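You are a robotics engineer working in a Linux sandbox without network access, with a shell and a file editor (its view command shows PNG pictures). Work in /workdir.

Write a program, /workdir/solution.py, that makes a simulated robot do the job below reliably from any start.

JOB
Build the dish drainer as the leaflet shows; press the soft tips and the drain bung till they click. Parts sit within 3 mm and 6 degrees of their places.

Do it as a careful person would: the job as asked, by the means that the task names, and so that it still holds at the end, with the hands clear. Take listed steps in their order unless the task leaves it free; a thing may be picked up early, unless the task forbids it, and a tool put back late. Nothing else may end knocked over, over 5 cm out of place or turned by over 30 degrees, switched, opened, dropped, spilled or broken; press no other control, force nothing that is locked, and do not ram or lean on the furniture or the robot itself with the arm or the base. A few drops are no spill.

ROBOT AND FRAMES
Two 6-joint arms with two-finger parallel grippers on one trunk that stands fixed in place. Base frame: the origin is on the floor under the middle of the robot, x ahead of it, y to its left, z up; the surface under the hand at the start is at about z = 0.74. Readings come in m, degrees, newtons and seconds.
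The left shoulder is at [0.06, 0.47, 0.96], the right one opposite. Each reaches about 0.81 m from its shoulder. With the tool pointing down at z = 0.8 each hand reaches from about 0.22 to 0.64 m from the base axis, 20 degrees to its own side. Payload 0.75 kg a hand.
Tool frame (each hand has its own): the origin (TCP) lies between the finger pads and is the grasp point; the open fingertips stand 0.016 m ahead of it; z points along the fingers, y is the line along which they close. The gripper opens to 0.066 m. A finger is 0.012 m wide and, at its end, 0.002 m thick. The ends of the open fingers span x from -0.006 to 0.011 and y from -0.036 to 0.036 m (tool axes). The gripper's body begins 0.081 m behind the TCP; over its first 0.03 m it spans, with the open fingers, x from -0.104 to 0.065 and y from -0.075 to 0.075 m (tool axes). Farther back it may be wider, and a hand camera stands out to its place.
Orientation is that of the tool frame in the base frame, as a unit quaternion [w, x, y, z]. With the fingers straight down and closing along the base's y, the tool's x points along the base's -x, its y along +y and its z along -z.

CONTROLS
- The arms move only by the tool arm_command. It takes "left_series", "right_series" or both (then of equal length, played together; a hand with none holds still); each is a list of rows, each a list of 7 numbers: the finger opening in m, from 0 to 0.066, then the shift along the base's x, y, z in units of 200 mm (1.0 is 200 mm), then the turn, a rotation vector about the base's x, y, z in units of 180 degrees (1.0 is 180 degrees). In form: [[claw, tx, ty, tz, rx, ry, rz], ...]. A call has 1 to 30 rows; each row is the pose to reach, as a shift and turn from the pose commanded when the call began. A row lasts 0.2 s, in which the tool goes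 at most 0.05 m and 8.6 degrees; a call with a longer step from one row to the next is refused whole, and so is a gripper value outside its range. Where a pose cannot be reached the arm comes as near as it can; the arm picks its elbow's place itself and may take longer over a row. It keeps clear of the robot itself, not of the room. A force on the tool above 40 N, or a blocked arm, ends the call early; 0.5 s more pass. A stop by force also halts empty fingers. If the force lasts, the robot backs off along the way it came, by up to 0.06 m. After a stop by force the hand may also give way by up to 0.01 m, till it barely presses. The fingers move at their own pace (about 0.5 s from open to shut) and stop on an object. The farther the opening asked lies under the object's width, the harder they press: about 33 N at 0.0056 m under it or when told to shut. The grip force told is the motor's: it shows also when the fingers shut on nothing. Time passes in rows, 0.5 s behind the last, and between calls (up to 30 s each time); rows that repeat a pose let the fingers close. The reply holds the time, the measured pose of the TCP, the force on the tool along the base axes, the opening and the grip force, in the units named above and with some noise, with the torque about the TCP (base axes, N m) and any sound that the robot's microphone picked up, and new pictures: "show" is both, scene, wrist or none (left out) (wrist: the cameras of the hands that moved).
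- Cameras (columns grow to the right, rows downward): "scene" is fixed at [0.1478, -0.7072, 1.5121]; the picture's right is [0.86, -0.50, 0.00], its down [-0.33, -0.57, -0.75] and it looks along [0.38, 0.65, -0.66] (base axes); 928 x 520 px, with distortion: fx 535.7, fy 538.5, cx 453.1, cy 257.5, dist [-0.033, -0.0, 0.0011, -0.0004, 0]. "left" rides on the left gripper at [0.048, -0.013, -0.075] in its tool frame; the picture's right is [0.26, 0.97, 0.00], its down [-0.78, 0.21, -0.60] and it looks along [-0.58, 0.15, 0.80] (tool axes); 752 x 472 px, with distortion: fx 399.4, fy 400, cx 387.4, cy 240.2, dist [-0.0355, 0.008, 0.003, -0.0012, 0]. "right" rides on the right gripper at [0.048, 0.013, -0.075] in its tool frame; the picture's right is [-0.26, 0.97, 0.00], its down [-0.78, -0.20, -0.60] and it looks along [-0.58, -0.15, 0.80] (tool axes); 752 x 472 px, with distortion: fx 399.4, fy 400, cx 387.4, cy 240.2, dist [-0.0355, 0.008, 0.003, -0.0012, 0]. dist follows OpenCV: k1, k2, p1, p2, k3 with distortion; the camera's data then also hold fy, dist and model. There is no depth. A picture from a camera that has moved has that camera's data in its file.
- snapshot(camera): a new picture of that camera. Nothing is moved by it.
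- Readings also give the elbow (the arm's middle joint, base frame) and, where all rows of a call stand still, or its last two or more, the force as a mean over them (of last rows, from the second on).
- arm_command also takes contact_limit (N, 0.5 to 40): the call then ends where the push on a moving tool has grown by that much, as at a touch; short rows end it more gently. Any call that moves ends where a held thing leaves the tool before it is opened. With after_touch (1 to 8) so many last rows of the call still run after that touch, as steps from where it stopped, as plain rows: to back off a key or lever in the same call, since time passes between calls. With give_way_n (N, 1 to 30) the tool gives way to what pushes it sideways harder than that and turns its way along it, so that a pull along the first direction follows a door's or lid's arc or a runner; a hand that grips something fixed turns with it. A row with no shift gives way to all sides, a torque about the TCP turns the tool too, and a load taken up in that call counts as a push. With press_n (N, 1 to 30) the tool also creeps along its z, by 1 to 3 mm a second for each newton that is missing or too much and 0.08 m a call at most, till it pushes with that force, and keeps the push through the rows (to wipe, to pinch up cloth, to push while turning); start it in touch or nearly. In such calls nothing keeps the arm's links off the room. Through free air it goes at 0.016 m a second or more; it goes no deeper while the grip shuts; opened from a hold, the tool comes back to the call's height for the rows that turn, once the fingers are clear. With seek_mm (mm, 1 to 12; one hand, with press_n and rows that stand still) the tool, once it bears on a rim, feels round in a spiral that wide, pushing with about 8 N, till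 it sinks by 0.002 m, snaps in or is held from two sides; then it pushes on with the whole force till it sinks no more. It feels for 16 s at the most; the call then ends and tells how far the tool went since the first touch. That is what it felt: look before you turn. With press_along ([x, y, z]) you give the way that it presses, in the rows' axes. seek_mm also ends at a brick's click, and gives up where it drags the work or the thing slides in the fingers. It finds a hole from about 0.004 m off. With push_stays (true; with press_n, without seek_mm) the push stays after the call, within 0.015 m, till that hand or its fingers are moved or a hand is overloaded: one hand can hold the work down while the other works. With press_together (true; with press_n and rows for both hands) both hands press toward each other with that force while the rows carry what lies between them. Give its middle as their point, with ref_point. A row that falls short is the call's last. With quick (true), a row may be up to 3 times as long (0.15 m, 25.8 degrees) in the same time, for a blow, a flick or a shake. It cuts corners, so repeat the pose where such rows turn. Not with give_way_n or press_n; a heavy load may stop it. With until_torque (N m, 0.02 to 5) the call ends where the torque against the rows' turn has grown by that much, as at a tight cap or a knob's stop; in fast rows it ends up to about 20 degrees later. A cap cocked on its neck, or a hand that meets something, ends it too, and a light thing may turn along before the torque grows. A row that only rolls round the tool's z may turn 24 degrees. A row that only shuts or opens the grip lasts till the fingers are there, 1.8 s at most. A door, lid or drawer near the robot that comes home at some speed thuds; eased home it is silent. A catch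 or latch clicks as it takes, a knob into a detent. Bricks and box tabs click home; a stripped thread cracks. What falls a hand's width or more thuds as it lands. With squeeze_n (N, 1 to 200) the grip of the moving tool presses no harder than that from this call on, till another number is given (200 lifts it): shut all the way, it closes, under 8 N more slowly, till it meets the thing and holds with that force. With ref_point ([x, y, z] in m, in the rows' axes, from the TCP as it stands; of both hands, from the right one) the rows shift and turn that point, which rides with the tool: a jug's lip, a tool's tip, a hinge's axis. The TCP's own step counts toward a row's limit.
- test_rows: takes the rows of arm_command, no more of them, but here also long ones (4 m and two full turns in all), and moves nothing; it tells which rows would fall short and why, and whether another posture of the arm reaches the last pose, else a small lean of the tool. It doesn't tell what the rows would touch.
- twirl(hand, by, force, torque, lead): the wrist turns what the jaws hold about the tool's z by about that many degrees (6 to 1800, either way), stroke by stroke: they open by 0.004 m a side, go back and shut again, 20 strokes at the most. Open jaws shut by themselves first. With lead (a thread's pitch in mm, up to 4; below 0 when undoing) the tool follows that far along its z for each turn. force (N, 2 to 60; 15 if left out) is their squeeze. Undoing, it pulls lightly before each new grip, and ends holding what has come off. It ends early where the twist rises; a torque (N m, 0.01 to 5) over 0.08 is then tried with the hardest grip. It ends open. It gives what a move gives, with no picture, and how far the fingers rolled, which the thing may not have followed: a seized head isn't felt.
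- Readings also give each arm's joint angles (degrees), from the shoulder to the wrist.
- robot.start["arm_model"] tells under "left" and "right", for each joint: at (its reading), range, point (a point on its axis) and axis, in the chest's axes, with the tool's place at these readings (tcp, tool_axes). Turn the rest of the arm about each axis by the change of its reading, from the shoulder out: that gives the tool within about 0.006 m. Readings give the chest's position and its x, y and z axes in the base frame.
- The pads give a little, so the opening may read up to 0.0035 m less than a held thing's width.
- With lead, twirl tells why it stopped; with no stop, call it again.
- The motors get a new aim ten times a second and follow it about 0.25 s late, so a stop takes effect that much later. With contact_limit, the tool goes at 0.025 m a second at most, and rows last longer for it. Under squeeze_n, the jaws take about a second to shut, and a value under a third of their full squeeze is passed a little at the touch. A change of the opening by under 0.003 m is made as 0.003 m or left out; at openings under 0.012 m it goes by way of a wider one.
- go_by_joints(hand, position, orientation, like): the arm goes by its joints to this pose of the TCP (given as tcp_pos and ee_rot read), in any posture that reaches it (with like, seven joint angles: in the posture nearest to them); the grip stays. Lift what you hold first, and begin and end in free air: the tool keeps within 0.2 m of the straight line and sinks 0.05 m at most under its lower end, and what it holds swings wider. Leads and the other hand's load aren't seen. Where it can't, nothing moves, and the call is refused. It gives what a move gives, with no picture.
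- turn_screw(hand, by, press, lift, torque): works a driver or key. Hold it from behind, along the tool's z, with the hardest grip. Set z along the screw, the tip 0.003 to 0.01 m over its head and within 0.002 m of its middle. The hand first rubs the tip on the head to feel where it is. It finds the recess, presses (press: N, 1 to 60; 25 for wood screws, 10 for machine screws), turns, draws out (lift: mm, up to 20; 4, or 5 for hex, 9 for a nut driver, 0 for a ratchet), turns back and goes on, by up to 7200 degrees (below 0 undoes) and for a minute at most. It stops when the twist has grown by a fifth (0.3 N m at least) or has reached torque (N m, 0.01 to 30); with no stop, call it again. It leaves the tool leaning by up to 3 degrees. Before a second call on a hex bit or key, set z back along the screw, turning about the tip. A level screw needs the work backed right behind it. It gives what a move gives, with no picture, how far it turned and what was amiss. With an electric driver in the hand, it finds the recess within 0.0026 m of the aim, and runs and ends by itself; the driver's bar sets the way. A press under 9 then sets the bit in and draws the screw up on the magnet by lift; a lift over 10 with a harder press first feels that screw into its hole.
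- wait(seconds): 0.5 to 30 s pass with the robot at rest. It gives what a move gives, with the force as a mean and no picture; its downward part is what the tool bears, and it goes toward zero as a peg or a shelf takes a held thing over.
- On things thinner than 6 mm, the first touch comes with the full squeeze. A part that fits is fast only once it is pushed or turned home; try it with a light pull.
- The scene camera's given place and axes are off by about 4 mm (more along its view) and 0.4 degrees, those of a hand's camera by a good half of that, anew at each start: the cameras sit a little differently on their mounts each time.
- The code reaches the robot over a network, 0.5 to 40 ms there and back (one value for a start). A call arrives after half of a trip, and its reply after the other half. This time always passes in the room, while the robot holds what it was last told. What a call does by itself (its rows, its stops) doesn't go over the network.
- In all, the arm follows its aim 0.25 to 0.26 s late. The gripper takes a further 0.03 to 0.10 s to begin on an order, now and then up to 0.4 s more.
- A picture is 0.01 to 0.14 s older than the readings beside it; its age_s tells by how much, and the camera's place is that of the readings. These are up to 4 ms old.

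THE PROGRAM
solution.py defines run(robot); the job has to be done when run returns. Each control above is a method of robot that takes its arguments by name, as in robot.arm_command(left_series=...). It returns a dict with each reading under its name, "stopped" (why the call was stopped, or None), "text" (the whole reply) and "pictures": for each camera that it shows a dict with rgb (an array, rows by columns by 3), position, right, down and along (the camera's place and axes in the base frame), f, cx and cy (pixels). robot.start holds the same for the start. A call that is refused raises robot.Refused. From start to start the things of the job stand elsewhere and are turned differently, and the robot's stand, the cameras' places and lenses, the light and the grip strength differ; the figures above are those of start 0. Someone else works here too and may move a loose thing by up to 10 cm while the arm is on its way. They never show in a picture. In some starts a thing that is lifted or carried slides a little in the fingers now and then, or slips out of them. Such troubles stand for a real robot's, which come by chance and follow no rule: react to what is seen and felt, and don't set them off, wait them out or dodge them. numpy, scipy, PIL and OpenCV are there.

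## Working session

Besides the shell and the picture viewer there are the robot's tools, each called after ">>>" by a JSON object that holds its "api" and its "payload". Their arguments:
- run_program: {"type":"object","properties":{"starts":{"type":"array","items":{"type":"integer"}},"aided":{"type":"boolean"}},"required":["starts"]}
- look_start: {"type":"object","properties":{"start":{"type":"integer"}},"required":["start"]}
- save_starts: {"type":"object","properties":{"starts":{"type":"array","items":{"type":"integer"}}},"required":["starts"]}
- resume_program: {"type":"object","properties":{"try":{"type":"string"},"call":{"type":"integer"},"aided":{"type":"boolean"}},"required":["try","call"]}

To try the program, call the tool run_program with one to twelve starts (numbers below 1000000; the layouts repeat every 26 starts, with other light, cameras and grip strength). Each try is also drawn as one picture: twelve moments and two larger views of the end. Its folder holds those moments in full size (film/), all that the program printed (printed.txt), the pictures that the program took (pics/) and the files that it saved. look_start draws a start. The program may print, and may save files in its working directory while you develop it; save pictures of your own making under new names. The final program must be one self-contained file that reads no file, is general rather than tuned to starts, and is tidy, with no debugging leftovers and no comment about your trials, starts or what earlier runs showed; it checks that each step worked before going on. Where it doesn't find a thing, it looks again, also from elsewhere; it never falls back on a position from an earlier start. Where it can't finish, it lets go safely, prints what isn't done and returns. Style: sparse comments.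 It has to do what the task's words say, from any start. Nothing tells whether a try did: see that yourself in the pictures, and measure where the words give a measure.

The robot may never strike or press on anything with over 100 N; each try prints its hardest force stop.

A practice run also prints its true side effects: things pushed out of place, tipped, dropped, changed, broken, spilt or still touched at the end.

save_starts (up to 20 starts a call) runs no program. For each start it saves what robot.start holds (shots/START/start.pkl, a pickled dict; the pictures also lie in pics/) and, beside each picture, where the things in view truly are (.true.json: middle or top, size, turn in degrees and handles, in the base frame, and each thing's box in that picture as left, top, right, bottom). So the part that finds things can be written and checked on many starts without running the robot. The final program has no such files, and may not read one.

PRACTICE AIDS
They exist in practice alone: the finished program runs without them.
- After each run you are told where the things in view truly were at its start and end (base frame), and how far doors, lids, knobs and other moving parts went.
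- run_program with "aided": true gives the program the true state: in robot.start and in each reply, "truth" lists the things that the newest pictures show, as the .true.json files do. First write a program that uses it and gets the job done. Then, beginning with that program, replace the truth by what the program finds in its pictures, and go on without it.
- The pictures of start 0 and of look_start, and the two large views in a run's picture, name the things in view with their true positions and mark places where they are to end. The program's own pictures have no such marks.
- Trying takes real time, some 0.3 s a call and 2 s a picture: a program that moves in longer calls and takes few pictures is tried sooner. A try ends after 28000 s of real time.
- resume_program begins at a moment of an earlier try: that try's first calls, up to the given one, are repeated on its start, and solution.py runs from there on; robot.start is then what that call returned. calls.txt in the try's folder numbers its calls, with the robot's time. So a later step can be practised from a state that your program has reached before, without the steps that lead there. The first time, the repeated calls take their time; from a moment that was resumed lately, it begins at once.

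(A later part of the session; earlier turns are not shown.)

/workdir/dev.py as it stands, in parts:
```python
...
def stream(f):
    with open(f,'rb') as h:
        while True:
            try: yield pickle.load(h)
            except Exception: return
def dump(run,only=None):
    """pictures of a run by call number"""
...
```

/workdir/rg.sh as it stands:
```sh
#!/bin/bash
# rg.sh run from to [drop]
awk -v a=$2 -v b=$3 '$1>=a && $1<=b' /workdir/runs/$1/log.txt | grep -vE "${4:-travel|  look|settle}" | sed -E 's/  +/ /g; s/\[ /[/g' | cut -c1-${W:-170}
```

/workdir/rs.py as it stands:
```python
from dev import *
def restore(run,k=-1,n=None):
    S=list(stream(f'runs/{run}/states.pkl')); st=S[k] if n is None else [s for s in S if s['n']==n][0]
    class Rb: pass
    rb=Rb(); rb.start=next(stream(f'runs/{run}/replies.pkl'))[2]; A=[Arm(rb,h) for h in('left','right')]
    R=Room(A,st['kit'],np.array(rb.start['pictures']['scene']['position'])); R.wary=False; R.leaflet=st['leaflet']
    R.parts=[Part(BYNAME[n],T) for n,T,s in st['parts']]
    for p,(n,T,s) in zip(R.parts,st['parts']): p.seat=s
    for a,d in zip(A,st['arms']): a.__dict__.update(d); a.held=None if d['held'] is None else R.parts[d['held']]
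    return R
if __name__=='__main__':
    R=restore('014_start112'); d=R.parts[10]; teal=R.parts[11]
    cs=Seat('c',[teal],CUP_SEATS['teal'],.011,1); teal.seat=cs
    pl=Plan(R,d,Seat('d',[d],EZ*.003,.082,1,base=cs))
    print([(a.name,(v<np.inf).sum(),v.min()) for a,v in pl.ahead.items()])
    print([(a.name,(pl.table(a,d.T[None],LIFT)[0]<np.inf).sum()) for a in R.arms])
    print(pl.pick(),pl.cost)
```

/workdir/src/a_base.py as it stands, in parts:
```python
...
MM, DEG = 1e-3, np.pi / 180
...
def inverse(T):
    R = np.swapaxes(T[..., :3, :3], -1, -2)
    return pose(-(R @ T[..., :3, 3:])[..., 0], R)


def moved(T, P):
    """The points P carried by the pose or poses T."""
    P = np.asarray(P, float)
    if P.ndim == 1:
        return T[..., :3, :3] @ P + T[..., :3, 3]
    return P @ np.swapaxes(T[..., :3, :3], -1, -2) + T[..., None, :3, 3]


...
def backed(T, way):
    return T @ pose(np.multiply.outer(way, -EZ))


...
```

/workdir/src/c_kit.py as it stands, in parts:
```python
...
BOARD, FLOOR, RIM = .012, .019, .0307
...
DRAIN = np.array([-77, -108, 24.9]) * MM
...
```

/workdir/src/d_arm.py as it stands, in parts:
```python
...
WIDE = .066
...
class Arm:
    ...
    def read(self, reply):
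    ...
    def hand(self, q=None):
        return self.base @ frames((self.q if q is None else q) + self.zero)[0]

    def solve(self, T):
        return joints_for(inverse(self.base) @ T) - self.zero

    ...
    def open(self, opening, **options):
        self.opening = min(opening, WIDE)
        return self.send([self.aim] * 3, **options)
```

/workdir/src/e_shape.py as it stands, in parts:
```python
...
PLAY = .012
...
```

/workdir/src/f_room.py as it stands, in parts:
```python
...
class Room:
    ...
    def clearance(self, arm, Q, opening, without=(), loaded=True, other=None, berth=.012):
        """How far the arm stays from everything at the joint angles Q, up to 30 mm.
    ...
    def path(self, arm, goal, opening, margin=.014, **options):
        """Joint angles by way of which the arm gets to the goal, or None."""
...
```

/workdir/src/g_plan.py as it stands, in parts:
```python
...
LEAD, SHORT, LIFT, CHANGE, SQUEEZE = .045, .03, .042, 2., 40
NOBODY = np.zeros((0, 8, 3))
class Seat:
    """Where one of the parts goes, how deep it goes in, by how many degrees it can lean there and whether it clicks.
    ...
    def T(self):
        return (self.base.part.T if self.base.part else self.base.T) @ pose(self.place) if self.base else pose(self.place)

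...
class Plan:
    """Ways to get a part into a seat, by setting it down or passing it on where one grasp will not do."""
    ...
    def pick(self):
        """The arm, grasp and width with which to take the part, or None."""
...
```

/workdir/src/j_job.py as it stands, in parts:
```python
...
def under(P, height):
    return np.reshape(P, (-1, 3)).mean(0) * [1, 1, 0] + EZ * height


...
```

```bash
cd /workdir && cat > t.py <<'E'
from rs import *
R=restore('020_start108',n=33); a=R.arms[0]; b=R.parts[16]
print(a.q/DEG, a.opening, R.arms[1].q/DEG)
s=Seat('b',[b],under(DRAIN,FLOOR+.0005),.0055,.5,True)
pl=Plan(R,b,s); arm,g,w=pl.pick(); print(arm.name,pl.cost,w)
q=arm.solve(backed(b.T@g,LEAD)); print(q/DEG)
op=min(w+PLAY,WIDE)
print(R.clearance(arm,np.array([arm.q,q]),op), R.clearance(arm,np.array([arm.q,q]),op,other=NOBODY), R.clearance(arm,np.array([arm.q,q]),WIDE))
print(R.path(arm,q,op), R.path(arm,arm.park,op))
Q=np.linspace(arm.q,arm.park,10); print(R.clearance(arm,Q,op)*1e3)
Q=np.linspace(q,arm.park,10); print(R.clearance(arm,Q,op)*1e3)
print(arm.hand()[:3,3], arm.hand(q)[:3,3])
E
python3 t.py; ./rg.sh 020_start108 31 46 xxx | head -20
```

```text
[   9.27   46.22   68.51  -16.01   73.89 -151.53] 0.030000000000000002 [ -5.14 -25.29 114.81  -0.12  79.98  -0.09]
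left 3.523614704033954 0.018000000000000002
[-9.08 54.59 56.27 17.76 88.06 47.3 ]
[0.02 0.01] [0.02 0.01] [0.02 0.01]
None None
[ 18.01   6.84 -10.36 -17.12 -12.3   -8.12   1.28  21.61  30.    30.  ]
[ 9.52 28.79 30.   30.   30.   30.   30.   30.   30.   30.  ]
[0.04 0.5  0.07] [0.03 0.45 0.06]
31 105| look left doubt 1.4 share 0.83 support 33 [0.01 0.36 0.01 -0. -0.01 -0.02]
31 105| inspect bung [14.14 475.25 10.09] [0.54 -0.84 0. ] share 0.92 rival 0.29 1
31 105| PICK bung left 3.5 [-7.69 55.82 62.35 18.45 80.7 46.31] [-0.91 0. -0.42] [-8.25 0. 26.66]
31 105| TROUBLE the left arm finds no free way
33 108| ===== the drain bung
33 108| PICK bung left 3.5 [-7.69 55.82 62.35 18.45 80.7 46.31] [-0.91 0. -0.42] [-8.25 0. 26.66]
33 108| TROUBLE the left arm finds no free way
35 111| ===== the drain bung
35 111| PICK bung left 3.5 [-7.69 55.82 62.35 18.45 80.7 46.31] [-0.91 0. -0.42] [-8.25 0. 26.66]
35 111| TROUBLE the left arm finds no free way
37 114| ===== the drain bung
37 114| PICK bung left 3.5 [-7.69 55.82 62.35 18.45 80.7 46.31] [-0.91 0. -0.42] [-8.25 0. 26.66]
37 114| TROUBLE the left arm finds no free way
39 117| ===== the drain bung
39 117| PICK bung left 3.5 [-7.69 55.82 62.35 18.45 80.7 46.31] [-0.91 0. -0.42] [-8.25 0. 26.66]
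39 117| TROUBLE the left arm finds no free way
41 120| ===== the drain bung
41 120| PICK bung left 3.5 [-7.69 55.82 62.35 18.45 80.7 46.31] [-0.91 0. -0.42] [-8.25 0. 26.66]
41 120| TROUBLE the left arm finds no free way
43 122| ===== the drain bung
```

```bash
cd /workdir && for s in 108 115 121; do echo == $s; grep -n '!!' runs/020_start$s/log.txt | grep -v "^.*!!  " | cut -c1-200; done; for s in 108 109 110 111 113 115 116 117 118 119 120 121; do echo $s $(grep '!!' runs/020_start$s/log.txt | grep -oE "thud|tick|clack|knock|snap|click|pop|crack" | sort | uniq -c); done; grep -h '!!' runs/020_start1*/log.txt | sed -E 's/^[0-9]+ [0-9]+\| //' | cut -c1-150 | sed -E 's/[0-9.]+//g' | sort | uniq -c | sort -rn | head
```

```text
== 108
331:273 510| !! stopped in row 1 (right hand): the force on the tool passed its limit at 40 N (the reading None
== 115
280:242 450| !! stopped in row 1 (left hand): the force on the tool passed its limit at 40 N (the readings None
736:661 1141| !! stopped in row 8 (right hand): the held thing left the tool; the commanded pose is now the thud
== 121
360:306 580| !! stopped in row 3 (right hand): the force on the tool passed its limit at 40 N (the reading snap
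108 5 snap
109 5 snap
110 5 snap
111 5 snap
113 5 snap
115 5 snap 1 thud
116 5 snap
117 5 snap
118 5 snap
119 5 snap
120 5 snap
121 5 snap
     59 !!  snap
      1 !! stopped in row  (right hand): the held thing left the tool; the commanded pose is now the thud
      1 !! stopped in row  (right hand): the force on the tool passed its limit at  N (the reading snap
      1 !! stopped in row  (right hand): the force on the tool passed its limit at  N (the reading None
      1 !! stopped in row  (left hand): the force on the tool passed its limit at  N (the readings None
```

```bash
cd /workdir && ./rg.sh 020_start108 262 280; echo; ./rg.sh 020_start115 232 250; echo; ./rg.sh 020_start121 296 308; cat > t.py <<'E'
from dev import *
for run,n,h in (('020_start108',273,'right'),('020_start115',242,'left'),('020_start121',306,'right')):
    R=list(stream(f'runs/{run}/replies.pkl'))
    for k in range(n-4,n+4):
        name,kw,r=R[k]; rows=kw.get(h+'_series')
        print(k,r['time'],rows and (len(rows),round(rows[-1][0],3)),r[h+'_tcp_pos'],r[h+'_wrist_force'],r[h+'_width'],r[h+'_grip_force'],r['stopped'])
    print()
E
python3 t.py
```

```text
265 490| check the tip on peg 3 share 0.93 support 53 [-0.18 -0.03 0.18 -0.15 0.73 -0. ] [0.25 0.24 0.09]
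265 490| ===== the tip on peg 1
268 499| inspect tip [-134.31 -213.81 10.33] [0.03 -0.01 1. ] share 0.81 rival 0.63 1
268 499| PICK tip right 4.7 [34.95 33.5 102.51 7.95 43.89 37.84] [0. 0. -1.] [2.9 -0.78 22. ]
270 505| confirm tip share 0.92 support 31 [-0.47 -0.13 -0.06 -0.48 -0.37 -0.09]
273 510| !! stopped in row 1 (right hand): the force on the tool passed its limit at 40 N (the reading None
274 511| grasp tip right width 17.7 [-0.11 0.59 0.49 -0.03 -0.01 0.05]
276 514| NEXT lay 4.0
279 520| measure tip 1 share 0.91 support 17 [0.47 0.05 -0.52 0.19 1.89 0.02] [0.27 0.22 0.81]

232 430| lay tip right [-0.36 -0.03 -0.41 -0.04 0.09 0.09]
236 435| PICK tip left 1.5 [-49.99 44.31 89.87 -50.7 35.14 94.61] [-0.57 0. -0.82] [3.57 -0. 21.82]
239 446| confirm tip share 0.88 support 38 [0.49 1.72 1.1 0.58 -0.32 -0.01]
242 450| !! stopped in row 1 (left hand): the force on the tool passed its limit at 40 N (the readings None
243 451| grasp tip left width 17.7 [-0.36 -1.86 1.4 -0.35 0.02 -0.05]
245 454| NEXT seat 0.5
250 467| measure tip 2 share 0.68 support 30 [-1.88 0.23 1.7 -0.97 -1.86 0.61] [0.41 0.23 0.32]

296 569| sink step 3.0 force 0.9 height 19.1 [-0.19 -0.86] 0.0177
297 570| sink step 3.0 force 2.0 height 8.0 [-0.92 0.87] 0.0177
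298 571| sink step 4.5 force 0.9 height 5.0 [-0.47 -0.37] 0.0177
299 572| sink step 4.5 force 1.5 height 1.6 [1.82 -1.6 ] 0.0177
300 573| sink step 3.5 force 2.1 height 1.0 [1.79 -0.95] 0.0177
301 574| sink step 3.3 force 3.7 height 0.9 [1.35 0.12] 0.0177
302 575| sink step 3.3 force 5.8 height 0.7 [0.52 0.74] 0.0177
303 576| sink step 3.2 force 8.5 height -0.0 [1.25 1.29] 0.0177
304 578| sink step 3.0 force 11.9 height -1.5 [0.37 3.97] 0.0177
305 579| sink step 3.0 force 15.9 height -1.9 [0.24 5.16] 0.0177
306 580| !! stopped in row 3 (right hand): the force on the tool passed its limit at 40 N (the reading snap
306 580| sink step 3.0 force 21.5 height -3.6 [-1.28 4.26] 0.0177
269 504.7 (19, 0.03) [0.3986, -0.21, 0.8089] [5.7, 3.3, -5.3] 0.0299 0.0 None
270 505.4 (1, 0.03) [0.3987, -0.2099, 0.8092] [5.0, 3.2, -5.3] 0.0299 0.0 None
271 507.0 (5, 0.03) [0.3959, -0.2112, 0.7792] [0.3, -1.9, 4.9] 0.0299 0.0 None
272 508.6 (5, 0.03) [0.3966, -0.2109, 0.7617] [-1.5, -1.5, 4.0] 0.0299 0.1 None
273 509.5 (3, 0.0) [0.3966, -0.2105, 0.7629] [-2.2, -0.9, 3.1] 0.0173 32.0 stopped in row 1 (right hand): the force on the tool passed its limit at 40 N (the readings are from after the stop); the commanded pose is now the measured one
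274 510.6 (3, 0.0) [0.3966, -0.2104, 0.763] [-2.4, -0.9, 2.3] 0.0177 32.3 None
275 512.2 (5, 0.0) [0.395, -0.2114, 0.7647] [0.5, 0.4, -9.0] 0.0177 31.8 None
276 514.1 (7, 0.0) [0.3949, -0.2108, 0.8021] [5.5, 5.0, -5.2] 0.0177 31.7 None

238 444.9 (22, 0.03) [0.341, 0.0295, 0.7938] [-7.8, 11.0, 6.3] 0.0299 0.0 None
239 445.6 (1, 0.03) [0.3411, 0.0293, 0.7939] [-8.7, 9.7, 5.9] 0.0299 0.0 None
240 447.2 (5, 0.03) [0.3376, 0.0164, 0.7734] [-7.7, 10.7, 5.4] 0.0299 0.2 None
241 448.7 (5, 0.03) [0.3346, 0.0048, 0.7592] [-7.5, 12.4, 6.2] 0.0299 0.1 None
242 449.6 (3, 0.0) [0.335, 0.0035, 0.7607] [4.5, -5.0, 1.7] 0.0172 33.9 stopped in row 1 (left hand): the force on the tool passed its limit at 40 N (the readings are from after the stop); the commanded pose is now the measured one
243 450.7 (3, 0.0) [0.335, 0.0036, 0.7607] [4.9, -4.7, 0.6] 0.0177 33.0 None
244 452.2 (5, 0.0) [0.3339, 0.0057, 0.7625] [8.5, -10.9, -9.3] 0.0177 33.4 None
245 454.2 (7, 0.0) [0.335, 0.0066, 0.7989] [-0.9, 0.2, -9.6] 0.0177 32.7 None

302 575.3 (3, 0.0) [0.587, 0.0167, 0.8621] [-13.9, -15.1, 8.5] 0.0177 27.4 None
303 576.4 (3, 0.0) [0.5866, 0.0174, 0.8614] [14.0, 14.1, 13.4] 0.0177 26.9 None
304 577.5 (3, 0.0) [0.5841, 0.0173, 0.86] [-9.8, -10.9, 15.2] 0.0177 26.9 None
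305 578.6 (3, 0.0) [0.5831, 0.0173, 0.8597] [-6.0, -7.4, 17.0] 0.0177 27.1 None
306 579.8 (3, 0.0) [0.5836, 0.0157, 0.858] [13.8, 14.2, 3.0] 0.0177 26.4 stopped in row 3 (right hand): the force on the tool passed its limit at 40 N (the readings are from after the stop); the commanded pose is now the measured one
307 580.7 (2, 0.0) [0.5838, 0.0157, 0.858] [19.7, 19.5, 3.1] 0.0177 26.8 None
308 581.8 (3, 0.03) [0.5825, 0.0153, 0.8568] [-11.8, -11.5, -1.4] 0.0297 0.0 None
309 582.9 (3, 0.03) [0.5825, 0.0154, 0.8571] [-9.5, -10.2, -1.7] 0.0297 0.1 None
```

```bash
cd /workdir && for s in 109 111 119 120; do echo == $s; grep -vE "travel|  look|settle" runs/020_start$s/log.txt | grep -B4 -A6 TROUBLE | sed -E 's/  +/ /g; s/\[ /[/g' | cut -c1-150; done
```

```text
== 109
305 550| ===== the tip on peg 1
308 560| inspect tip [-141.2 -394.46 9.92] [-1. 0.03 -0. ] share 0.88 rival 0.54 1
308 560| PICK tip right 6.7 [14.09 23.83 123.24 -2.01 32.54 21. ] [1. 0. -0.] [-10.5 0. 6.5]
310 566| confirm tip share 0.00 support 0 [0. 0. 0. 0. 0. 0.]
310 566| TROUBLE the tip is not where it was
312 568| ===== the tip on peg 1
315 577| inspect tip [-129.17 -401.51 9.71] [-0.07 -0.07 1. ] share 0.06 rival 0.14 1
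319 592| spot tip [-200.16 -389.44 9.6 ] 2 (array([-199.01, -391.38, 9.66]), array([-1. , 0.04, 0.02]), '0.72 26')
319 592| found tip (array([-199.01, -391.38, 9.66]), array([-1. , 0.04, 0.02]))
321 599| inspect tip [-199.42 -390.7 9.55] [-0.99 0.14 -0.06] share 0.80 rival 0.54 1
321 599| PICK tip right 7.2 [19.95 17.41 137.12 -10.42 23.41 41.3 ] [1. 0. -0.] [-10.5 0. 6.5]
== 111
271 519| measure tip 1 share 0.95 support 15 [-1.73 -0.45 0.47 0.25 0.51 -0.04] [0.38 0.41 1.04]
274 524| lay tip right [-0.05 0.49 0.13 0.24 -0.16 0.15]
278 529| PICK tip right 2.3 [54.19 34.16 103.8 -17.12 46.6 -54.87] [-0.98 0. -0.21] [2.5 9.32 14.62]
280 536| confirm tip share 0.00 support 0 [0. 0. 0. 0. 0. 0.]
280 536| TROUBLE the tip is not where it was
282 538| ===== the tip on peg 3
285 546| inspect tip [-186.81 -175.42 8.56] [-0.94 -0.35 0. ] share 0.00 rival 0.00 1
289 562| spot tip [-167.16 -95.44 9.6 ] 2 (array([-167.47, -95.06, 9.76]), array([0.46, 0.89, -0. ]), '0.81 38')
289 562| found tip (array([-167.47, -95.06, 9.76]), array([0.46, 0.89, -0. ]))
291 570| inspect tip [-167.78 -94.98 9.82] [0.43 0.9 -0.03] share 0.72 rival 0.59 1
291 570| PICK tip right 2.1 [53.7 51.63 67.92 -3.87 72.7 -10.19] [-0.98 0. -0.21] [-9.65 0. 14.62]
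== 119
249 463| ===== the tip on peg 3
252 474| inspect tip [-105.72 -286.67 22.48] [-0.01 -0.01 1. ] share 0.84 rival 0.63 1
252 474| PICK tip right 1.7 [47.7 34.93 115.99 -68.83 50.61 -39.63] [0.71 0. -0.71] [-6.75 6.75 16.8 ]
255 484| confirm tip share 0.00 support 0 [0. 0. 0. 0. 0. 0.]
255 484| TROUBLE the tip is not where it was
257 485| ===== the tip on peg 3
261 498| inspect tip [-115.82 -290.37 20.44] [0.01 1. -0.01] share 0.03 rival 0.04 1
265 514| spot tip [-86.16 -371.44 21.6 ] 2 (array([-87.41, -370.63, 21.87]), array([-0.04, 0.03, 1. ]), '0.99 35')
265 514| found tip (array([-87.41, -370.63, 21.87]), array([-0.04, 0.03, 1. ]))
267 521| inspect tip [-87.55 -370.94 22.11] [-0.03 0.01 1. ] share 0.86 rival 0.73 1
267 521| PICK tip right 1.7 [36.94 33.74 120.94 -75.05 49.68 -34.47] [0.71 0. -0.71] [-6.75 6.75 16.8 ]
== 120
310 620| measure tip 1 share 1.00 support 14 [-0.66 -0.02 -0.53 -0.35 -1.46 -0.06] [0.4 0.27 1.11]
314 627| lay tip right [1.1 2.42 0.96 0.55 -0.24 -0.17]
318 632| PICK tip left 1.4 [-55.81 43.22 86.01 -11.61 35.04 27.32] [-0.34 0. -0.94] [0.39 0.67 22.39]
321 642| confirm tip share 0.00 support 0 [0. 0. 0. 0. 0. 0.]
321 642| TROUBLE the tip is not where it was
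323 644| ===== the tip on peg 1
326 654| inspect tip [-182.54 0.56 8.56] [0.5 0.87 0. ] share 0.00 rival 0.03 1
329 666| spot tip [-266.16 -35.44 9.6 ] 2 (array([-265.03, -34.81, 10.6 ]), array([0.01, 0.02, 1. ]), '1.00 29')
329 666| found tip (array([-265.03, -34.81, 10.6 ]), array([0.01, 0.02, 1. ]))
332 678| inspect tip [-265.3 -34.88 9.57] [0. -0.01 1. ] share 0.89 rival 0.66 1
332 678| PICK tip left 1.6 [-57.11 44.51 89.43 -51.04 38.67 92.78] [-0.57 0. -0.82] [1.78 3.09 21.82]
```

```bash
cd /workdir && ls runs/020_start115; cat runs/020_start115/printed.txt; grep -h "check hoop" runs/020_start11[5789]/log.txt | sed -E 's/  +/ /g; s/\[ /[/g' | cut -c1-120 | head -60
```

```text
calls.txt
dump.pkl
film
film.png
log.txt
pics
printed.txt
replies.pkl
solution.py
states.pkl
trace.pkl
Trouble: the right arm was stopped: stopped in row 8 (right hand): the held thing left the tool; the commanded pose is now the measured one
Trouble: the white cup is not where it was
The dish drainer is built.
472 842| check hoop 6 share 0.84 support 144 [-0.17 0.51 -0.26 3.25 0.04 -0.1 ] [0.2 0.26 0.09]
506 890| check hoop 5 share 0.94 support 138 [0.08 -0.02 -0.13 -0.23 -0.14 -0.05] [0.2 0.39 0.07]
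545 950| check hoop 4 share 0.89 support 146 [-0.51 0.41 -0.28 0.01 0.15 -0. ] [0.27 0.24 0.11]
578 996| check hoop 3 share 0.68 support 98 [0.64 1.86 3.77 2.58 -0.07 0.18] [0.33 0.41 0.13]
581 1008| check hoop 3 share 0.94 support 195 [-0.12 -0.11 -0.23 -2.17 0.12 0.05] [0.23 0.16 0.16]
612 1064| check hoop 2 share 0.96 support 124 [-0.04 0.42 0.17 2.75 0.02 0.1 ] [0.5 0.25 0.28]
642 1106| check hoop 1 share 0.88 support 126 [0.38 -0.37 0.2 -3.05 0.05 0.04] [0.43 0.34 0.17]
892 1658| check hoop 6 share 0.92 support 295 [0.23 0.68 -0.02 3.74 -0.27 0.05] [0.23 0.12 0.12]
892 1658| check hoop 5 share 0.89 support 241 [-0.13 0.32 -0.09 -0.13 -0.09 0.24] [0.25 0.15 0.11]
892 1658| check hoop 4 share 0.89 support 215 [-0.42 0.48 -0.21 -0.11 0.05 0.29] [0.22 0.21 0.1 ]
892 1658| check hoop 3 share 0.92 support 218 [-0.2 -0.14 -0.09 -2.55 0.16 0.09] [0.22 0.22 0.09]
892 1658| check hoop 2 share 0.93 support 221 [0.05 0.61 -0.19 3.29 0.03 0.03] [0.18 0.19 0.08]
892 1658| check hoop 1 share 0.77 support 154 [0.1 -0.13 0.47 -2.68 0.02 0.57] [0.21 0.38 0.11]
381 683| check hoop 6 share 0.95 support 165 [-0.46 -0.01 -0.22 1.92 0.21 0.28] [0.19 0.31 0.08]
415 728| check hoop 5 share 0.95 support 140 [-0.02 -0.4 -0.29 -0.22 -0.24 0.02] [0.17 0.35 0.08]
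445 774| check hoop 4 share 0.90 support 136 [-0.3 -0.21 -0.23 -0.16 0.15 0.47] [0.31 0.29 0.11]
480 821| check hoop 3 share 0.94 support 147 [-0.42 0.32 0.07 2.71 -0.03 0.19] [0.21 0.28 0.1 ]
511 867| check hoop 2 share 0.90 support 132 [0.24 -0.18 -0.05 -0.14 -0.09 0.18] [0.29 0.31 0.1 ]
543 912| check hoop 1 share 0.85 support 129 [-0.19 -0.27 -0.07 -0.23 0.14 0.19] [0.35 0.41 0.12]
681 1162| check hoop 6 share 0.85 support 260 [0.01 0.27 0.32 2.29 -0.36 0.11] [0.22 0.13 0.15]
681 1162| check hoop 5 share 0.91 support 255 [-0.37 -0.11 -0.08 -0.07 0.11 -0.02] [0.22 0.14 0.1 ]
681 1162| check hoop 4 share 0.90 support 221 [-0.34 0.07 -0. 0.05 0.1 0.35] [0.22 0.17 0.11]
681 1162| check hoop 3 share 0.90 support 218 [-0.54 0.38 -0.05 3.45 0.37 0.09] [0.23 0.19 0.11]
681 1162| check hoop 2 share 0.92 support 214 [0.11 0.21 -0.09 0.1 0.05 0.21] [0.18 0.23 0.08]
681 1162| check hoop 1 share 0.94 support 182 [0.2 -0.08 -0.08 -0.14 0.08 0.21] [0.19 0.33 0.09]
491 884| check hoop 6 share 0.93 support 167 [0.57 -0.64 -0.08 -0.32 0.31 0.16] [0.15 0.26 0.07]
520 926| check hoop 5 share 0.92 support 167 [0.09 -0.59 -0.05 -0.09 0.24 0.26] [0.16 0.25 0.07]
551 976| check hoop 4 share 0.98 support 165 [0.09 -0.58 -0.03 -0.13 0.19 0.28] [0.26 0.19 0.1 ]
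578 1012| check hoop 3 share 0.98 support 153 [-0.74 0.15 -0.01 2.43 0.29 0.19] [0.28 0.2 0.1 ]
608 1060| check hoop 2 share 0.88 support 132 [0.19 -0.43 0.07 -0.07 0.2 0.24] [0.3 0.32 0.11]
637 1102| check hoop 1 share 0.95 support 150 [-0.31 -0.08 0.15 3.66 0.29 0.36] [0.28 0.24 0.11]
805 1437| check hoop 6 share 0.92 support 259 [1.03 0.18 0.15 0.18 -0.08 -0. ] [0.36 0.15 0.14]
805 1437| check hoop 5 share 0.94 support 276 [0.65 0.31 -0.13 0.34 0.07 0.28] [0.24 0.22 0.11]
805 1437| check hoop 4 share 0.92 support 266 [0.47 -0.01 -0.25 0.05 0.34 0.16] [0.2 0.24 0.1 ]
805 1437| check hoop 3 share 0.92 support 259 [0.05 0.65 -0.1 2.89 0.12 0.01] [0.22 0.24 0.1 ]
805 1437| check hoop 2 share 0.92 support 255 [0.19 0.41 -0.1 0.43 0.09 -0.12] [0.19 0.28 0.08]
805 1437| check hoop 1 share 0.82 support 182 [0.41 -0.08 -1.04 2.11 0.1 -0.52] [0.21 0.35 0.11]
414 770| check hoop 6 share 0.92 support 162 [0.13 0.24 -0.47 2.99 -0.04 0.09] [0.16 0.29 0.09]
447 821| check hoop 5 share 0.92 support 145 [-0.05 -0.22 -0.31 2.16 0.04 -0.01] [0.22 0.3 0.09]
477 870| check hoop 4 share 0.87 support 141 [0.15 0.12 -0.1 0.06 0.1 0.01] [0.28 0.26 0.13]
509 919| check hoop 3 share 0.93 support 134 [-0.27 -0.18 -0.4 -0.01 0.08 0.17] [0.25 0.28 0.1 ]
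539 965| check hoop 2 share 0.92 support 131 [0.25 -0.56 -0.24 -0.06 0.03 0.29] [0.29 0.29 0.11]
570 1010| check hoop 1 share 0.91 support 125 [0.03 -0.44 0.27 -0.17 -0.02 0.16] [0.35 0.29 0.14]
693 1252| check hoop 6 share 0.90 support 290 [0.32 0.34 -0.16 3.65 -0.03 0.1 ] [0.4 0.13 0.15]
693 1252| check hoop 5 share 0.92 support 271 [-0.02 0.04 -0.17 2.23 0.06 0.14] [0.28 0.15 0.13]
693 1252| check hoop 4 share 0.93 support 213 [0. -0.28 -0.14 -0.35 0.19 -0.02] [0.23 0.24 0.12]
693 1252| check hoop 3 share 0.91 support 181 [-0.18 -0.3 -0.1 -0.28 -0.03 0.03] [0.23 0.31 0.1 ]
693 1252| check hoop 2 share 0.97 support 200 [0.31 -0.43 -0.23 -0.26 -0.17 -0.04] [0.18 0.31 0.09]
693 1252| check hoop 1 share 0.95 support 202 [-0.14 -0.22 -0.22 -0.15 -0.12 -0.08] [0.16 0.3 0.08]
```

```bash
cd /workdir && sed -n 1,175p src/e_shape.py; cat > t.py <<'E'
from dev import *
import re
for run in sorted(glob.glob('runs/020_*')):
    D={d['n']:d for d in stream(run+'/dump.pkl')}; ns=sorted(D)
    L=open(run+'/log.txt').read().split('\n'); out=[]
    for i,l in enumerate(L):
        if '=====' in l: cur=l
        if 'bottomed' in l and 'hoop' in cur:
            n=int(l.split()[0]); k=D[n]['held']; arm,idx=list(k.items())[0]; nx=[m for m in ns if m>n][0]
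            T=D[nx]['parts'][idx][1]; z=T[:3,2]; H=D[n]['hands'][arm]
            chk=[m for m in L[i:] if 'check hoop' in m][0]; v=np.array(re.findall(r'\[([^\]]*)\]',chk)[0].split(),float)
            out.append('%s%+.1f>%+.1f(%.0f,%.0f)'%(arm[0],-z[1]/DEG,v[3],H[1,2]*10,abs(H[1,1])*10))
    print(run[-3:],*out)
E
python3 t.py
```

```text
# ---------------------------------------------------------------- shapes of the parts
# Each part's frame has its origin in the middle of the end that goes down and its z pointing up as built.

PLAY = .012
RIBBED = .022


def leaning(degrees):
    """Direction in the xz plane that leans so far from straight down."""
    return np.array([np.sin(degrees * DEG), 0, -np.cos(degrees * DEG)])


class Shape:
    """Edges, solid, resting poses and grasps of one kind of part; spins are the turns that leave it the same.
    It may be set down in its first few rests (lays) to change the grasp, or else be passed from hand to hand.
    A makeshift grasp closes on one of the pinches, nearly along one of the flats if it has any."""
    lays, tint, core, pinches, flats = 0, None, .004, (), ()

    def __init__(self, middle, solid, hull, spins, rests):
        self.middle, self.solid, self.hull = np.array(middle) * MM, solid, hull
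        self.spins = pose(R=rot_z(np.arange(spins) * 2 * np.pi / spins))
        self.rests = [pose(R=R) @ pose(-self.middle) for R in rests]
        self.size = norm(hull - self.middle, axis=1).max()
        self.grasps, self.widths, self.costs = np.zeros((0, 4, 4)), np.zeros(0), np.zeros(0)

    def fits(self, grasp, opening, margin):
        """Whether the open gripper gets to this grasp without touching the part."""
        P = moved(inverse(backed(grasp, np.array([0, .02, .04]))), self.solid[:, :3])
        return (gap(gripper(round(opening, 3))[0], P) - self.solid[:, 3]).min() > margin

    def add_grasp(self, point, pointing, closing, depth, width, cost=0.):
        """The point (mm) is to lie between the pads, depth mm ahead of the hand's origin."""
        for R in axes(pointing, np.outer([1, -1], closing)):
            T = pose((point - R @ [3, 0, depth]) * MM, R)
            if self.fits(T, min(width * MM + PLAY, WIDE), .003):
                self.grasps = np.concatenate([self.grasps, [T]])
                self.widths, self.costs = np.r_[self.widths, width * MM], np.r_[self.costs, cost]

    def squeezed(self, closing, width):
        """The shape that the part has between fingers that close along this direction to this width."""
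        return self

    def yaws(self, rest, step):
        """The resting pose turned about the vertical, without turns that look alike."""
        period = 2 * np.pi / len(self.spins) if abs(rest[2, 2]) > .99 else 2 * np.pi
        return pose(R=rot_z(np.arange(0, period - 1e-6, period if period < .3 else step))) @ rest

    def set_down(self, T):
        """The poses T, raised or lowered till they touch the ground."""
        hull = moved(T, self.hull)
        return raised(T, (ground(hull) - hull[..., 2]).max(-1))


class Turned(Shape):
    """A part that is round about z. Its outline (radius, height in mm) runs from the bottom's middle to the top's."""

    def __init__(self, outline, layer, solid, rests):
        self.outline, self.layer = np.array(outline, float) * MM, layer
        hull = np.vstack([rings(EZ * z, r, 0, 0, n=10)[:, :3] for r, z in self.outline[1:-1]])
        super().__init__((0, 0, outline[-1][1] / 2), solid, hull, 24, [rot_y(a * DEG) for a in rests])

    def add_stubby_grasps(self, high, low):
        """Across the body, from either end or from the side."""
        for lean in (0, 20, 35, 45, 55, 65, 78, 90, 102, 115, 125, 135, 160, 180):
            for depth, cost in ((10.5, 0), (13.5, .5)):
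                self.add_grasp((0, 0, high if lean < 70 else low if lean > 110 else (high + low) / 2), leaning(lean), EY, depth, 18, cost)

    def contains(self, P):
        r, z = self.outline.T
        return np.hypot(P[..., 0], P[..., 1]) < np.interp(P[..., 2], z + np.arange(len(z)) * 1e-9, r, 0, 0) - .0004

    def edges(self, eye):
        r, z = self.outline.T
        N = unit(np.c_[np.diff(z), -np.diff(r)])
        far, side = np.hypot(eye[0], eye[1]), np.arctan2(eye[1], eye[0])
        need = N[:, 0] * r[:-1] - N[:, 1] * (eye[2] - z[:-1])
        out = []
        for i in np.nonzero(np.abs(need) < N[:, 0] * far)[0]:
            for a in side + np.arccos(need[i] / (N[i, 0] * far)) * np.array([1, -1]):
                o = np.array([np.cos(a), np.sin(a), 0])
                out.append(line(o * r[i] + EZ * z[i], o * r[i + 1] + EZ * z[i + 1], o * N[i, 0] + EZ * N[i, 1], self.layer, -1, step=.002))
        for i in range(1, len(N)):
            if N[i - 1, 0] * N[i, 1] > N[i - 1, 1] * N[i, 0]:
                E = rings(EZ * z[i], r[i], self.layer, -1, n=28)
                ahead = E[:, 6:9] @ eye
                E[:, 6:9] = unit(E[:, 6:9] * (N[i - 1, 0] + N[i, 0]) + EZ * (N[i - 1, 1] + N[i, 1]))
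                out.append(E[(N[i - 1, 0] * ahead > need[i - 1]) != (N[i, 0] * ahead > need[i])])
        E = np.vstack(out)
        sight = E[:, None, :3] + unit(eye - E[:, :3])[:, None] * np.arange(-.024, .0241, .002)[:, None]
        return E[~self.contains(sight).any(1)]


class Tip(Turned):
    name, lays, tint, core = 'tip', 2, (TEAL, .4), .006

    def __init__(self):
        super().__init__([(0, 0), (7.6, 0), (9, 1.4), (9, 16.4), (5, 20), (0, 20)], TEAL, balls([(0, 0, .007), (0, 0, .012)], .0097), (0, 90, 139, 180))
        self.add_stubby_grasps(11.5, 7.5)
        self.pinches = np.outer([.009, .005, .013], EZ)

    def edges(self, eye):
        if unit(eye)[2] > -.2:
            return super().edges(eye)
        bore, mouth = rings(EZ * .0012, .0049, GREY, 1, 1.2, 20), rings((0, 0, 0), .0062, GREY, 1, 1.2, 20)
        sight = eye - bore[:, :3]
        shown = norm((bore[:, :3] - sight * .0012 / sight[:, 2:])[:, :2], axis=1) < .0062
        return np.vstack([super().edges(eye), bore[shown], mouth[~shown]])

    def squeezed(self, closing, width):
        twin, S = copy.copy(self), np.eye(3) + np.clip(width / .0175 - 1, -.3, 0) * np.outer(closing, closing)
        twin.edges = lambda eye: placed(self.edges(np.linalg.solve(S, eye)), pose(R=S))
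        return twin


class Bung(Turned):
    name, lays, tint, core = 'bung', 1, (ORANGE, .55), .006

    def __init__(self):
        super().__init__([(0, 0), (4.8, 0), (5.8, 1.2), (5.8, 5.5), (8.9, 8), (8.9, 24.3), (7.4, 25.9), (0, 25.9)], ORANGE,
                         np.array([(0, 0, .005, .0063), (0, 0, .014, .0097), (0, 0, .019, .0097)]), (90, 180))
        self.add_stubby_grasps(19.5, 15)
        self.pinches = np.outer([.015, .011, .021, .005], EZ)


class Peg(Turned):
    name, tint, core, BAND = 'peg', (ORANGE, .3), .004, (.088, .096)

    def __init__(self):
        super().__init__([(0, 0), (4, 0), (5, 1), (5, 99), (4, 100), (0, 100)], ORANGE, chain([(0, 0, .004), (0, 0, .096)], .0054, .005), (90,))
        for lean in (20, 35, 45, 55, 65, 80, 90, 105, 120):
            for height, cost in ((86, 0), (68, .05), (50, .2), (36, .4)):
                self.add_grasp((0, 0, height), leaning(lean), EY, 7, 10, cost)
                if 75 < lean < 110:
                    self.add_grasp((0, 0, height), leaning(lean), EY, 13.5, 10, cost + 1)

    def edges(self, eye):
        E = super().edges(eye)
        E[(E[:, 2] > self.BAND[0]) & (E[:, 2] < self.BAND[1]), 9] = TEAL
        out = [E]
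        for z, sign in zip(self.BAND, (1, -1)):
            E = rings(EZ * z, .005, TEAL, sign, 2, 28)
            out.append(E[facing(E, eye) > .35])
            out[-1][:, 6:9] = EZ
        return np.vstack(out)


class Hoop(Shape):
    name, WIRE, HALF, TOP, BEND = 'hoop', .003, .045, .0886, .022

    def __init__(self):
        a = np.linspace(0, np.pi / 2, 9)
        half = np.vstack([(self.HALF, 0, 0), np.c_[self.HALF + self.BEND * (np.cos(a) - 1), 0 * a, self.TOP + self.BEND * (np.sin(a) - 1)]])
        solid = chain(np.vstack([half, half[::-1] * [-1, 1, 1]]), self.WIRE, .004)
        self.path, self.ways = solid[:, :3], unit(np.gradient(solid[:, :3], axis=0))
        hull = np.vstack([self.path[np.r_[:len(solid):6, -1]] + self.WIRE * d for d in (EY, -EY)])
        super().__init__((0, 0, 52), solid, hull, 2, [rot_x(np.pi / 2)])
        for lean, bearing in zip(*grid((0, 15, 30, 40, 50, 60, 75, 90), range(-90, 91, 15))):
            pointing = rot_z(bearing * DEG) @ leaning(lean)
            if abs(pointing[0]) < .8 and (lean or not bearing):
                closing = unit(np.cross(pointing, EX))
                self.add_grasp((0, 0, self.TOP / MM), pointing, closing, 8, 6, closing[2] ** 2 + pointing[0] ** 2)
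        for side, lean in zip(*grid((1, -1), (-45, -25, 0, 25, 45))):
            self.add_grasp((0, 0, self.TOP / MM), rot_z(lean * DEG) @ EY * side, EZ, 14.5 if lean == 0 else 17, 6, 2.5)
            self.add_grasp((self.HALF / MM * side, 0, 45), rot_x(lean * DEG) @ EY * side, EX, 14.5 if lean == 0 else 17, 6, 2.5)

    def edges(self, eye):
        ends = [line(c - d * .002, c + d * .002, -EZ, ANY, 0, 2, .001) for c in self.path[[0, -1]] for d in [unit(np.cross(eye - c, EZ))]]
        for E in ends:
            sight = eye - E[0, :3]
            E[:, :3] += unit(sight * [1, 1, 0]) * np.sign(sight[2]) * .002
        return np.vstack([rod(self.path[1:-1], self.ways[1:-1], self.WIRE, eye, ANY, 0, 1., .004)] + ends)


108 l-0.5>-0.2(-4,9) l+0.2>-0.3(-5,9) l+0.2>+2.4(-2,10) l-1.4>-0.1(-2,10) l-0.5>+0.0(-3,10) l-2.1>-0.7(-0,10)
109 l+0.1>-0.3(-4,9) l-1.3>-0.4(-5,9) l+0.2>-1.7(-2,10) l+0.9>+2.8(-2,10) l-0.5>-0.1(-2,10) l-2.1>-0.2(-2,10)
110 l-0.6>-0.0(-2,10) l+0.6>-0.0(-3,10) l+0.4>+0.1(-3,10) l-1.9>+0.0(-0,10) l-2.5>-1.4(-0,10) l-0.4>+1.2(-0,10)
111 l+1.0>-0.1(-5,9) l-0.4>-0.2(-5,9) l+0.5>+0.1(-3,10) l+0.9>-0.0(-3,10) l-0.4>+0.2(-3,10) l-1.7>-0.4(-0,10)
113 l-0.5>+0.0(-5,9) l-0.2>-0.0(-5,9) l-0.1>+0.3(-3,10) l+0.4>+0.1(-3,10) l-0.9>-0.0(-3,10) l-0.1>-0.5(-0,10)
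115 l+1.1>+3.2(-5,9) l+0.3>-0.2(-5,9) l+1.1>+0.0(-3,10) l-2.7>+2.6(-2,10) l+0.1>+2.8(-2,10) l-2.7>-3.0(-0,10)
116 l+0.1>-0.1(-4,9) l-0.3>+1.6(-5,9) l-1.1>+0.0(-2,10) l+0.0>+2.4(-3,10) l-1.1>-0.0(-2,10) l+1.0>-0.2(-0,10)
117 l+1.5>+1.9(-5,9) l-0.1>-0.2(-5,9) l-1.9>-0.2(-3,10) l+0.1>+2.7(-3,10) l-1.3>-0.1(-3,10) l+1.2>-0.2(-0,10)
118 l-0.7>-0.3(-6,8) l-0.3>-0.1(-4,9) l-0.2>-0.1(-4,9) l-0.2>+2.4(-5,9) l-2.1>-0.1(-2,10) l+1.3>+3.7(-2,10)
119 l+1.5>+3.0(-4,9) l+0.6>+2.2(-5,9) l-0.6>+0.1(-2,10) l-1.1>-0.0(-2,10) l-1.9>-0.1(-2,10) l-1.9>-0.2(-2,10)
120 l-0.2>-0.2(-4,9) l+0.9>-0.2(-5,9) l-0.6>-0.1(-3,10) l-0.9>+2.4(-2,10) l-0.3>+0.1(-2,10) l-0.8>-0.0(-2,10)
121 l-0.7>-0.1(-4,9) l-0.4>-0.3(-5,9) l+0.3>-2.2(-2,10) l-0.8>+0.1(-2,10) l-0.3>+0.1(-3,10) l-0.4>-0.8(-0,10)
```

```bash
cd /workdir && cat > t.py <<'E'
from dev import *
import re
rows=[]
for run in sorted(glob.glob('runs/020_*')+glob.glob('runs/018_*')):
    D={d['n']:d for d in stream(run+'/dump.pkl')}; ns=sorted(D); RP=list(stream(run+'/replies.pkl'))
    L=open(run+'/log.txt').read().split('\n'); out=[]
    for i,l in enumerate(L):
        if '=====' in l: cur=l
        if 'bottomed' in l and 'hoop' in cur:
            n=int(l.split()[0]); k=D[n]['held']; arm,idx=list(k.items())[0]; nx=[m for m in ns if m>n][0]
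            T=D[nx]['parts'][idx][1]; z=T[:3,2]; H=D[n]['hands'][arm]; y0=.125-.032*(int(cur.split()[-1])-1)
            chk=[m for m in L[i:] if 'check hoop' in m]; chk=chk[1] if chk[1].split()[4]==chk[0].split()[4] else chk[0]; v=np.array(re.findall(r'\[([^\]]*)\]',chk)[0].split(),float)
            top=moved(T,[0,0,.0886]); g=moved(inverse(H),top); g[1]=0; top2=moved(H,g)
            P=np.array([RP[m][2][arm+'_tcp_pos'] for m in range(n,n+5)]); d=(P[1:]-P[0])*1e3
            rows.append((v[3],(top2[1]-y0)*1e3,(T[1,3]-y0)*1e3,-z[1]/DEG,d[0,1],d[1,1],d[2,1],d[2,2],H[1,2],RP[n][2][arm+'_wrist_force'][1],RP[n][2][arm+'_wrist_force'][2]))
rows=np.array(rows); rows=rows[np.argsort(rows[:,0])]
print(rows[:14]); print(rows[-26:]); print(rows[14:-26].mean(0),rows[14:-26].std(0))
E
python3 t.py
```

```text
[[ -3.05  -0.    -4.45  -2.73  -0.1   -0.2   -0.3    0.9   -0.02   7.4   -4.4 ]
 [ -2.28  -3.66  -1.37   1.68  -0.1    0.3    0.4   -0.9   -0.46 -12.1    0.4 ]
 [ -2.22   0.65   0.08   0.29  -0.3   -0.5   -0.5    0.9   -0.2    9.6   -3.6 ]
 [ -2.17   2.81  -1.48  -2.69   0.2    0.2    0.3    0.7   -0.24   5.9   -3.  ]
 [ -2.07  -1.85  -1.12   0.35   0.     0.    -0.1    1.8   -0.03   3.6   -2.8 ]
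 [ -1.69  -0.38  -0.41   0.17  -0.3   -0.5   -0.7    2.4   -0.21  12.5   -4.  ]
 [ -1.39   0.03  -3.95  -2.49   0.    -0.2   -0.3    1.2   -0.01   6.3   -4.2 ]
 [ -1.26  -2.32  -0.75   0.76   0.2   -0.3   -0.3    3.2   -0.24   1.9   -3.4 ]
 [ -0.82  -0.94  -1.39  -0.37   0.2    0.2    0.2    0.6   -0.     1.4   -2.8 ]
 [ -0.74  -1.12  -4.43  -2.15   0.    -0.3   -0.4    1.8   -0.01   4.2   -2.9 ]
 [ -0.7   -2.09  -3.17  -0.19   0.1   -0.2   -0.3    0.5   -0.5    4.1   -1.5 ]
 [ -0.6   -2.41  -0.3    1.67  -0.1    0.4    0.2    0.9   -0.55  -6.1   -0.7 ]
 [ -0.6   10.47  -4.78  -0.96   0.    -0.6   -0.9   27.5   -0.51 -12.3   -0.3 ]
 [ -0.6   -2.51  -3.07  -0.43   2.4    3.1    2.9   -0.9   -0.51  -3.9   -0.6 ]]
[[ 0.67 -2.84  0.39  2.01  0.   -0.3  -0.4   1.5  -0.27 -9.    0.3 ]
 [ 0.75 -2.07 -2.74 -0.75  1.2   0.8   0.8   0.   -0.22  3.   -2.8 ]
 [ 0.75  4.75 -4.89 -1.61 -0.1  -0.6  -0.7  28.3  -0.22  5.7  -2.1 ]
 [ 0.75 -2.1  -0.51  1.01  0.    0.    0.1   0.5  -0.23  3.4  -3.5 ]
 [ 0.85 -2.18 -2.27 -0.2   0.1   0.1   0.    0.7  -0.02 -0.2  -0.9 ]
 [ 1.14 11.9  -5.75 -1.97 -0.1  -0.6  -0.6  29.4  -0.5   9.2  -3.9 ]
 [ 1.14 -3.   -2.6  -0.51  1.5   0.6   0.6  -4.6  -0.5  12.4  -2.7 ]
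 [ 1.14 -3.   -2.47  0.55 -0.1  -0.1   0.    0.3  -0.5   3.2  -1.7 ]
 [ 1.23  0.13 -0.34 -0.38  0.    0.    0.    0.2  -0.03 -3.1  -1.  ]
 [ 1.24 -1.81 -3.35 -0.82 -0.2   0.3   0.1   1.   -0.25  7.5  -2.7 ]
 [ 1.24 -3.14 -1.77  0.9   0.    0.4   0.5  -1.6  -0.5  -7.7   0.2 ]
 [ 1.24 -3.38 -1.74 -0.17  1.7   2.5   2.3  -0.1  -0.25  9.8  -2.3 ]
 [ 1.64 -1.07 -2.05 -0.26 -0.1  -0.2  -0.4   0.2  -0.49 -0.7   0.2 ]
 [ 1.76 -2.    0.39  1.66  0.   -0.2  -0.3   2.5  -0.28  8.4  -3.9 ]
 [ 1.92 -2.21 -0.28  1.49  0.    0.1   0.2  -1.5  -0.46  0.1  -2.3 ]
 [ 2.16 -1.3  -1.28  0.58 -0.6  -0.6  -0.5   0.   -0.5  -6.1  -2.  ]
 [ 2.35  1.21 -2.18  0.22 -1.8  -2.5  -2.6   9.9  -0.23 12.2  -3.5 ]
 [ 2.37  0.37 -0.33  0.04 -0.6  -0.9  -0.8   1.5  -0.27  6.5  -3.1 ]
 [ 2.41  0.33 -1.36 -0.86 -0.1   0.3   0.3   0.8  -0.24  1.   -2.7 ]
 [ 2.43  0.48 -0.01 -0.18  0.   -0.2  -0.2   0.2  -0.51 -4.4  -1.4 ]
 [ 2.71  0.    0.22  0.11  0.1  -0.6  -0.6   0.8  -0.25  2.5  -2.8 ]
 [ 2.75  0.53  0.57  0.07  0.1   0.3   0.1   0.8  -0.25  6.8  -3.7 ]
 [ 2.79 -3.16 -1.8   0.85  0.1  -1.   -0.9   0.5  -0.24  7.9  -2.2 ]
 [ 2.99 -2.59 -0.4   1.45  0.2  -0.4  -0.8   1.   -0.45 -5.    0.7 ]
 [ 3.25 -0.57 -1.04  1.09 -0.7  -1.7  -1.8   6.2  -0.5  13.4  -2.  ]
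 [ 3.66 -1.59  0.07  1.26  0.   -0.8  -0.8   1.2  -0.21  0.2  -2.  ]]
[-0.09 -0.59 -1.51 -0.21 -0.01 -0.18 -0.2   1.14 -0.3  -0.36 -1.63] [0.19 1.94 1.72 0.95 0.17 0.42 0.45 4.59 0.14 6.65 1.38]
```

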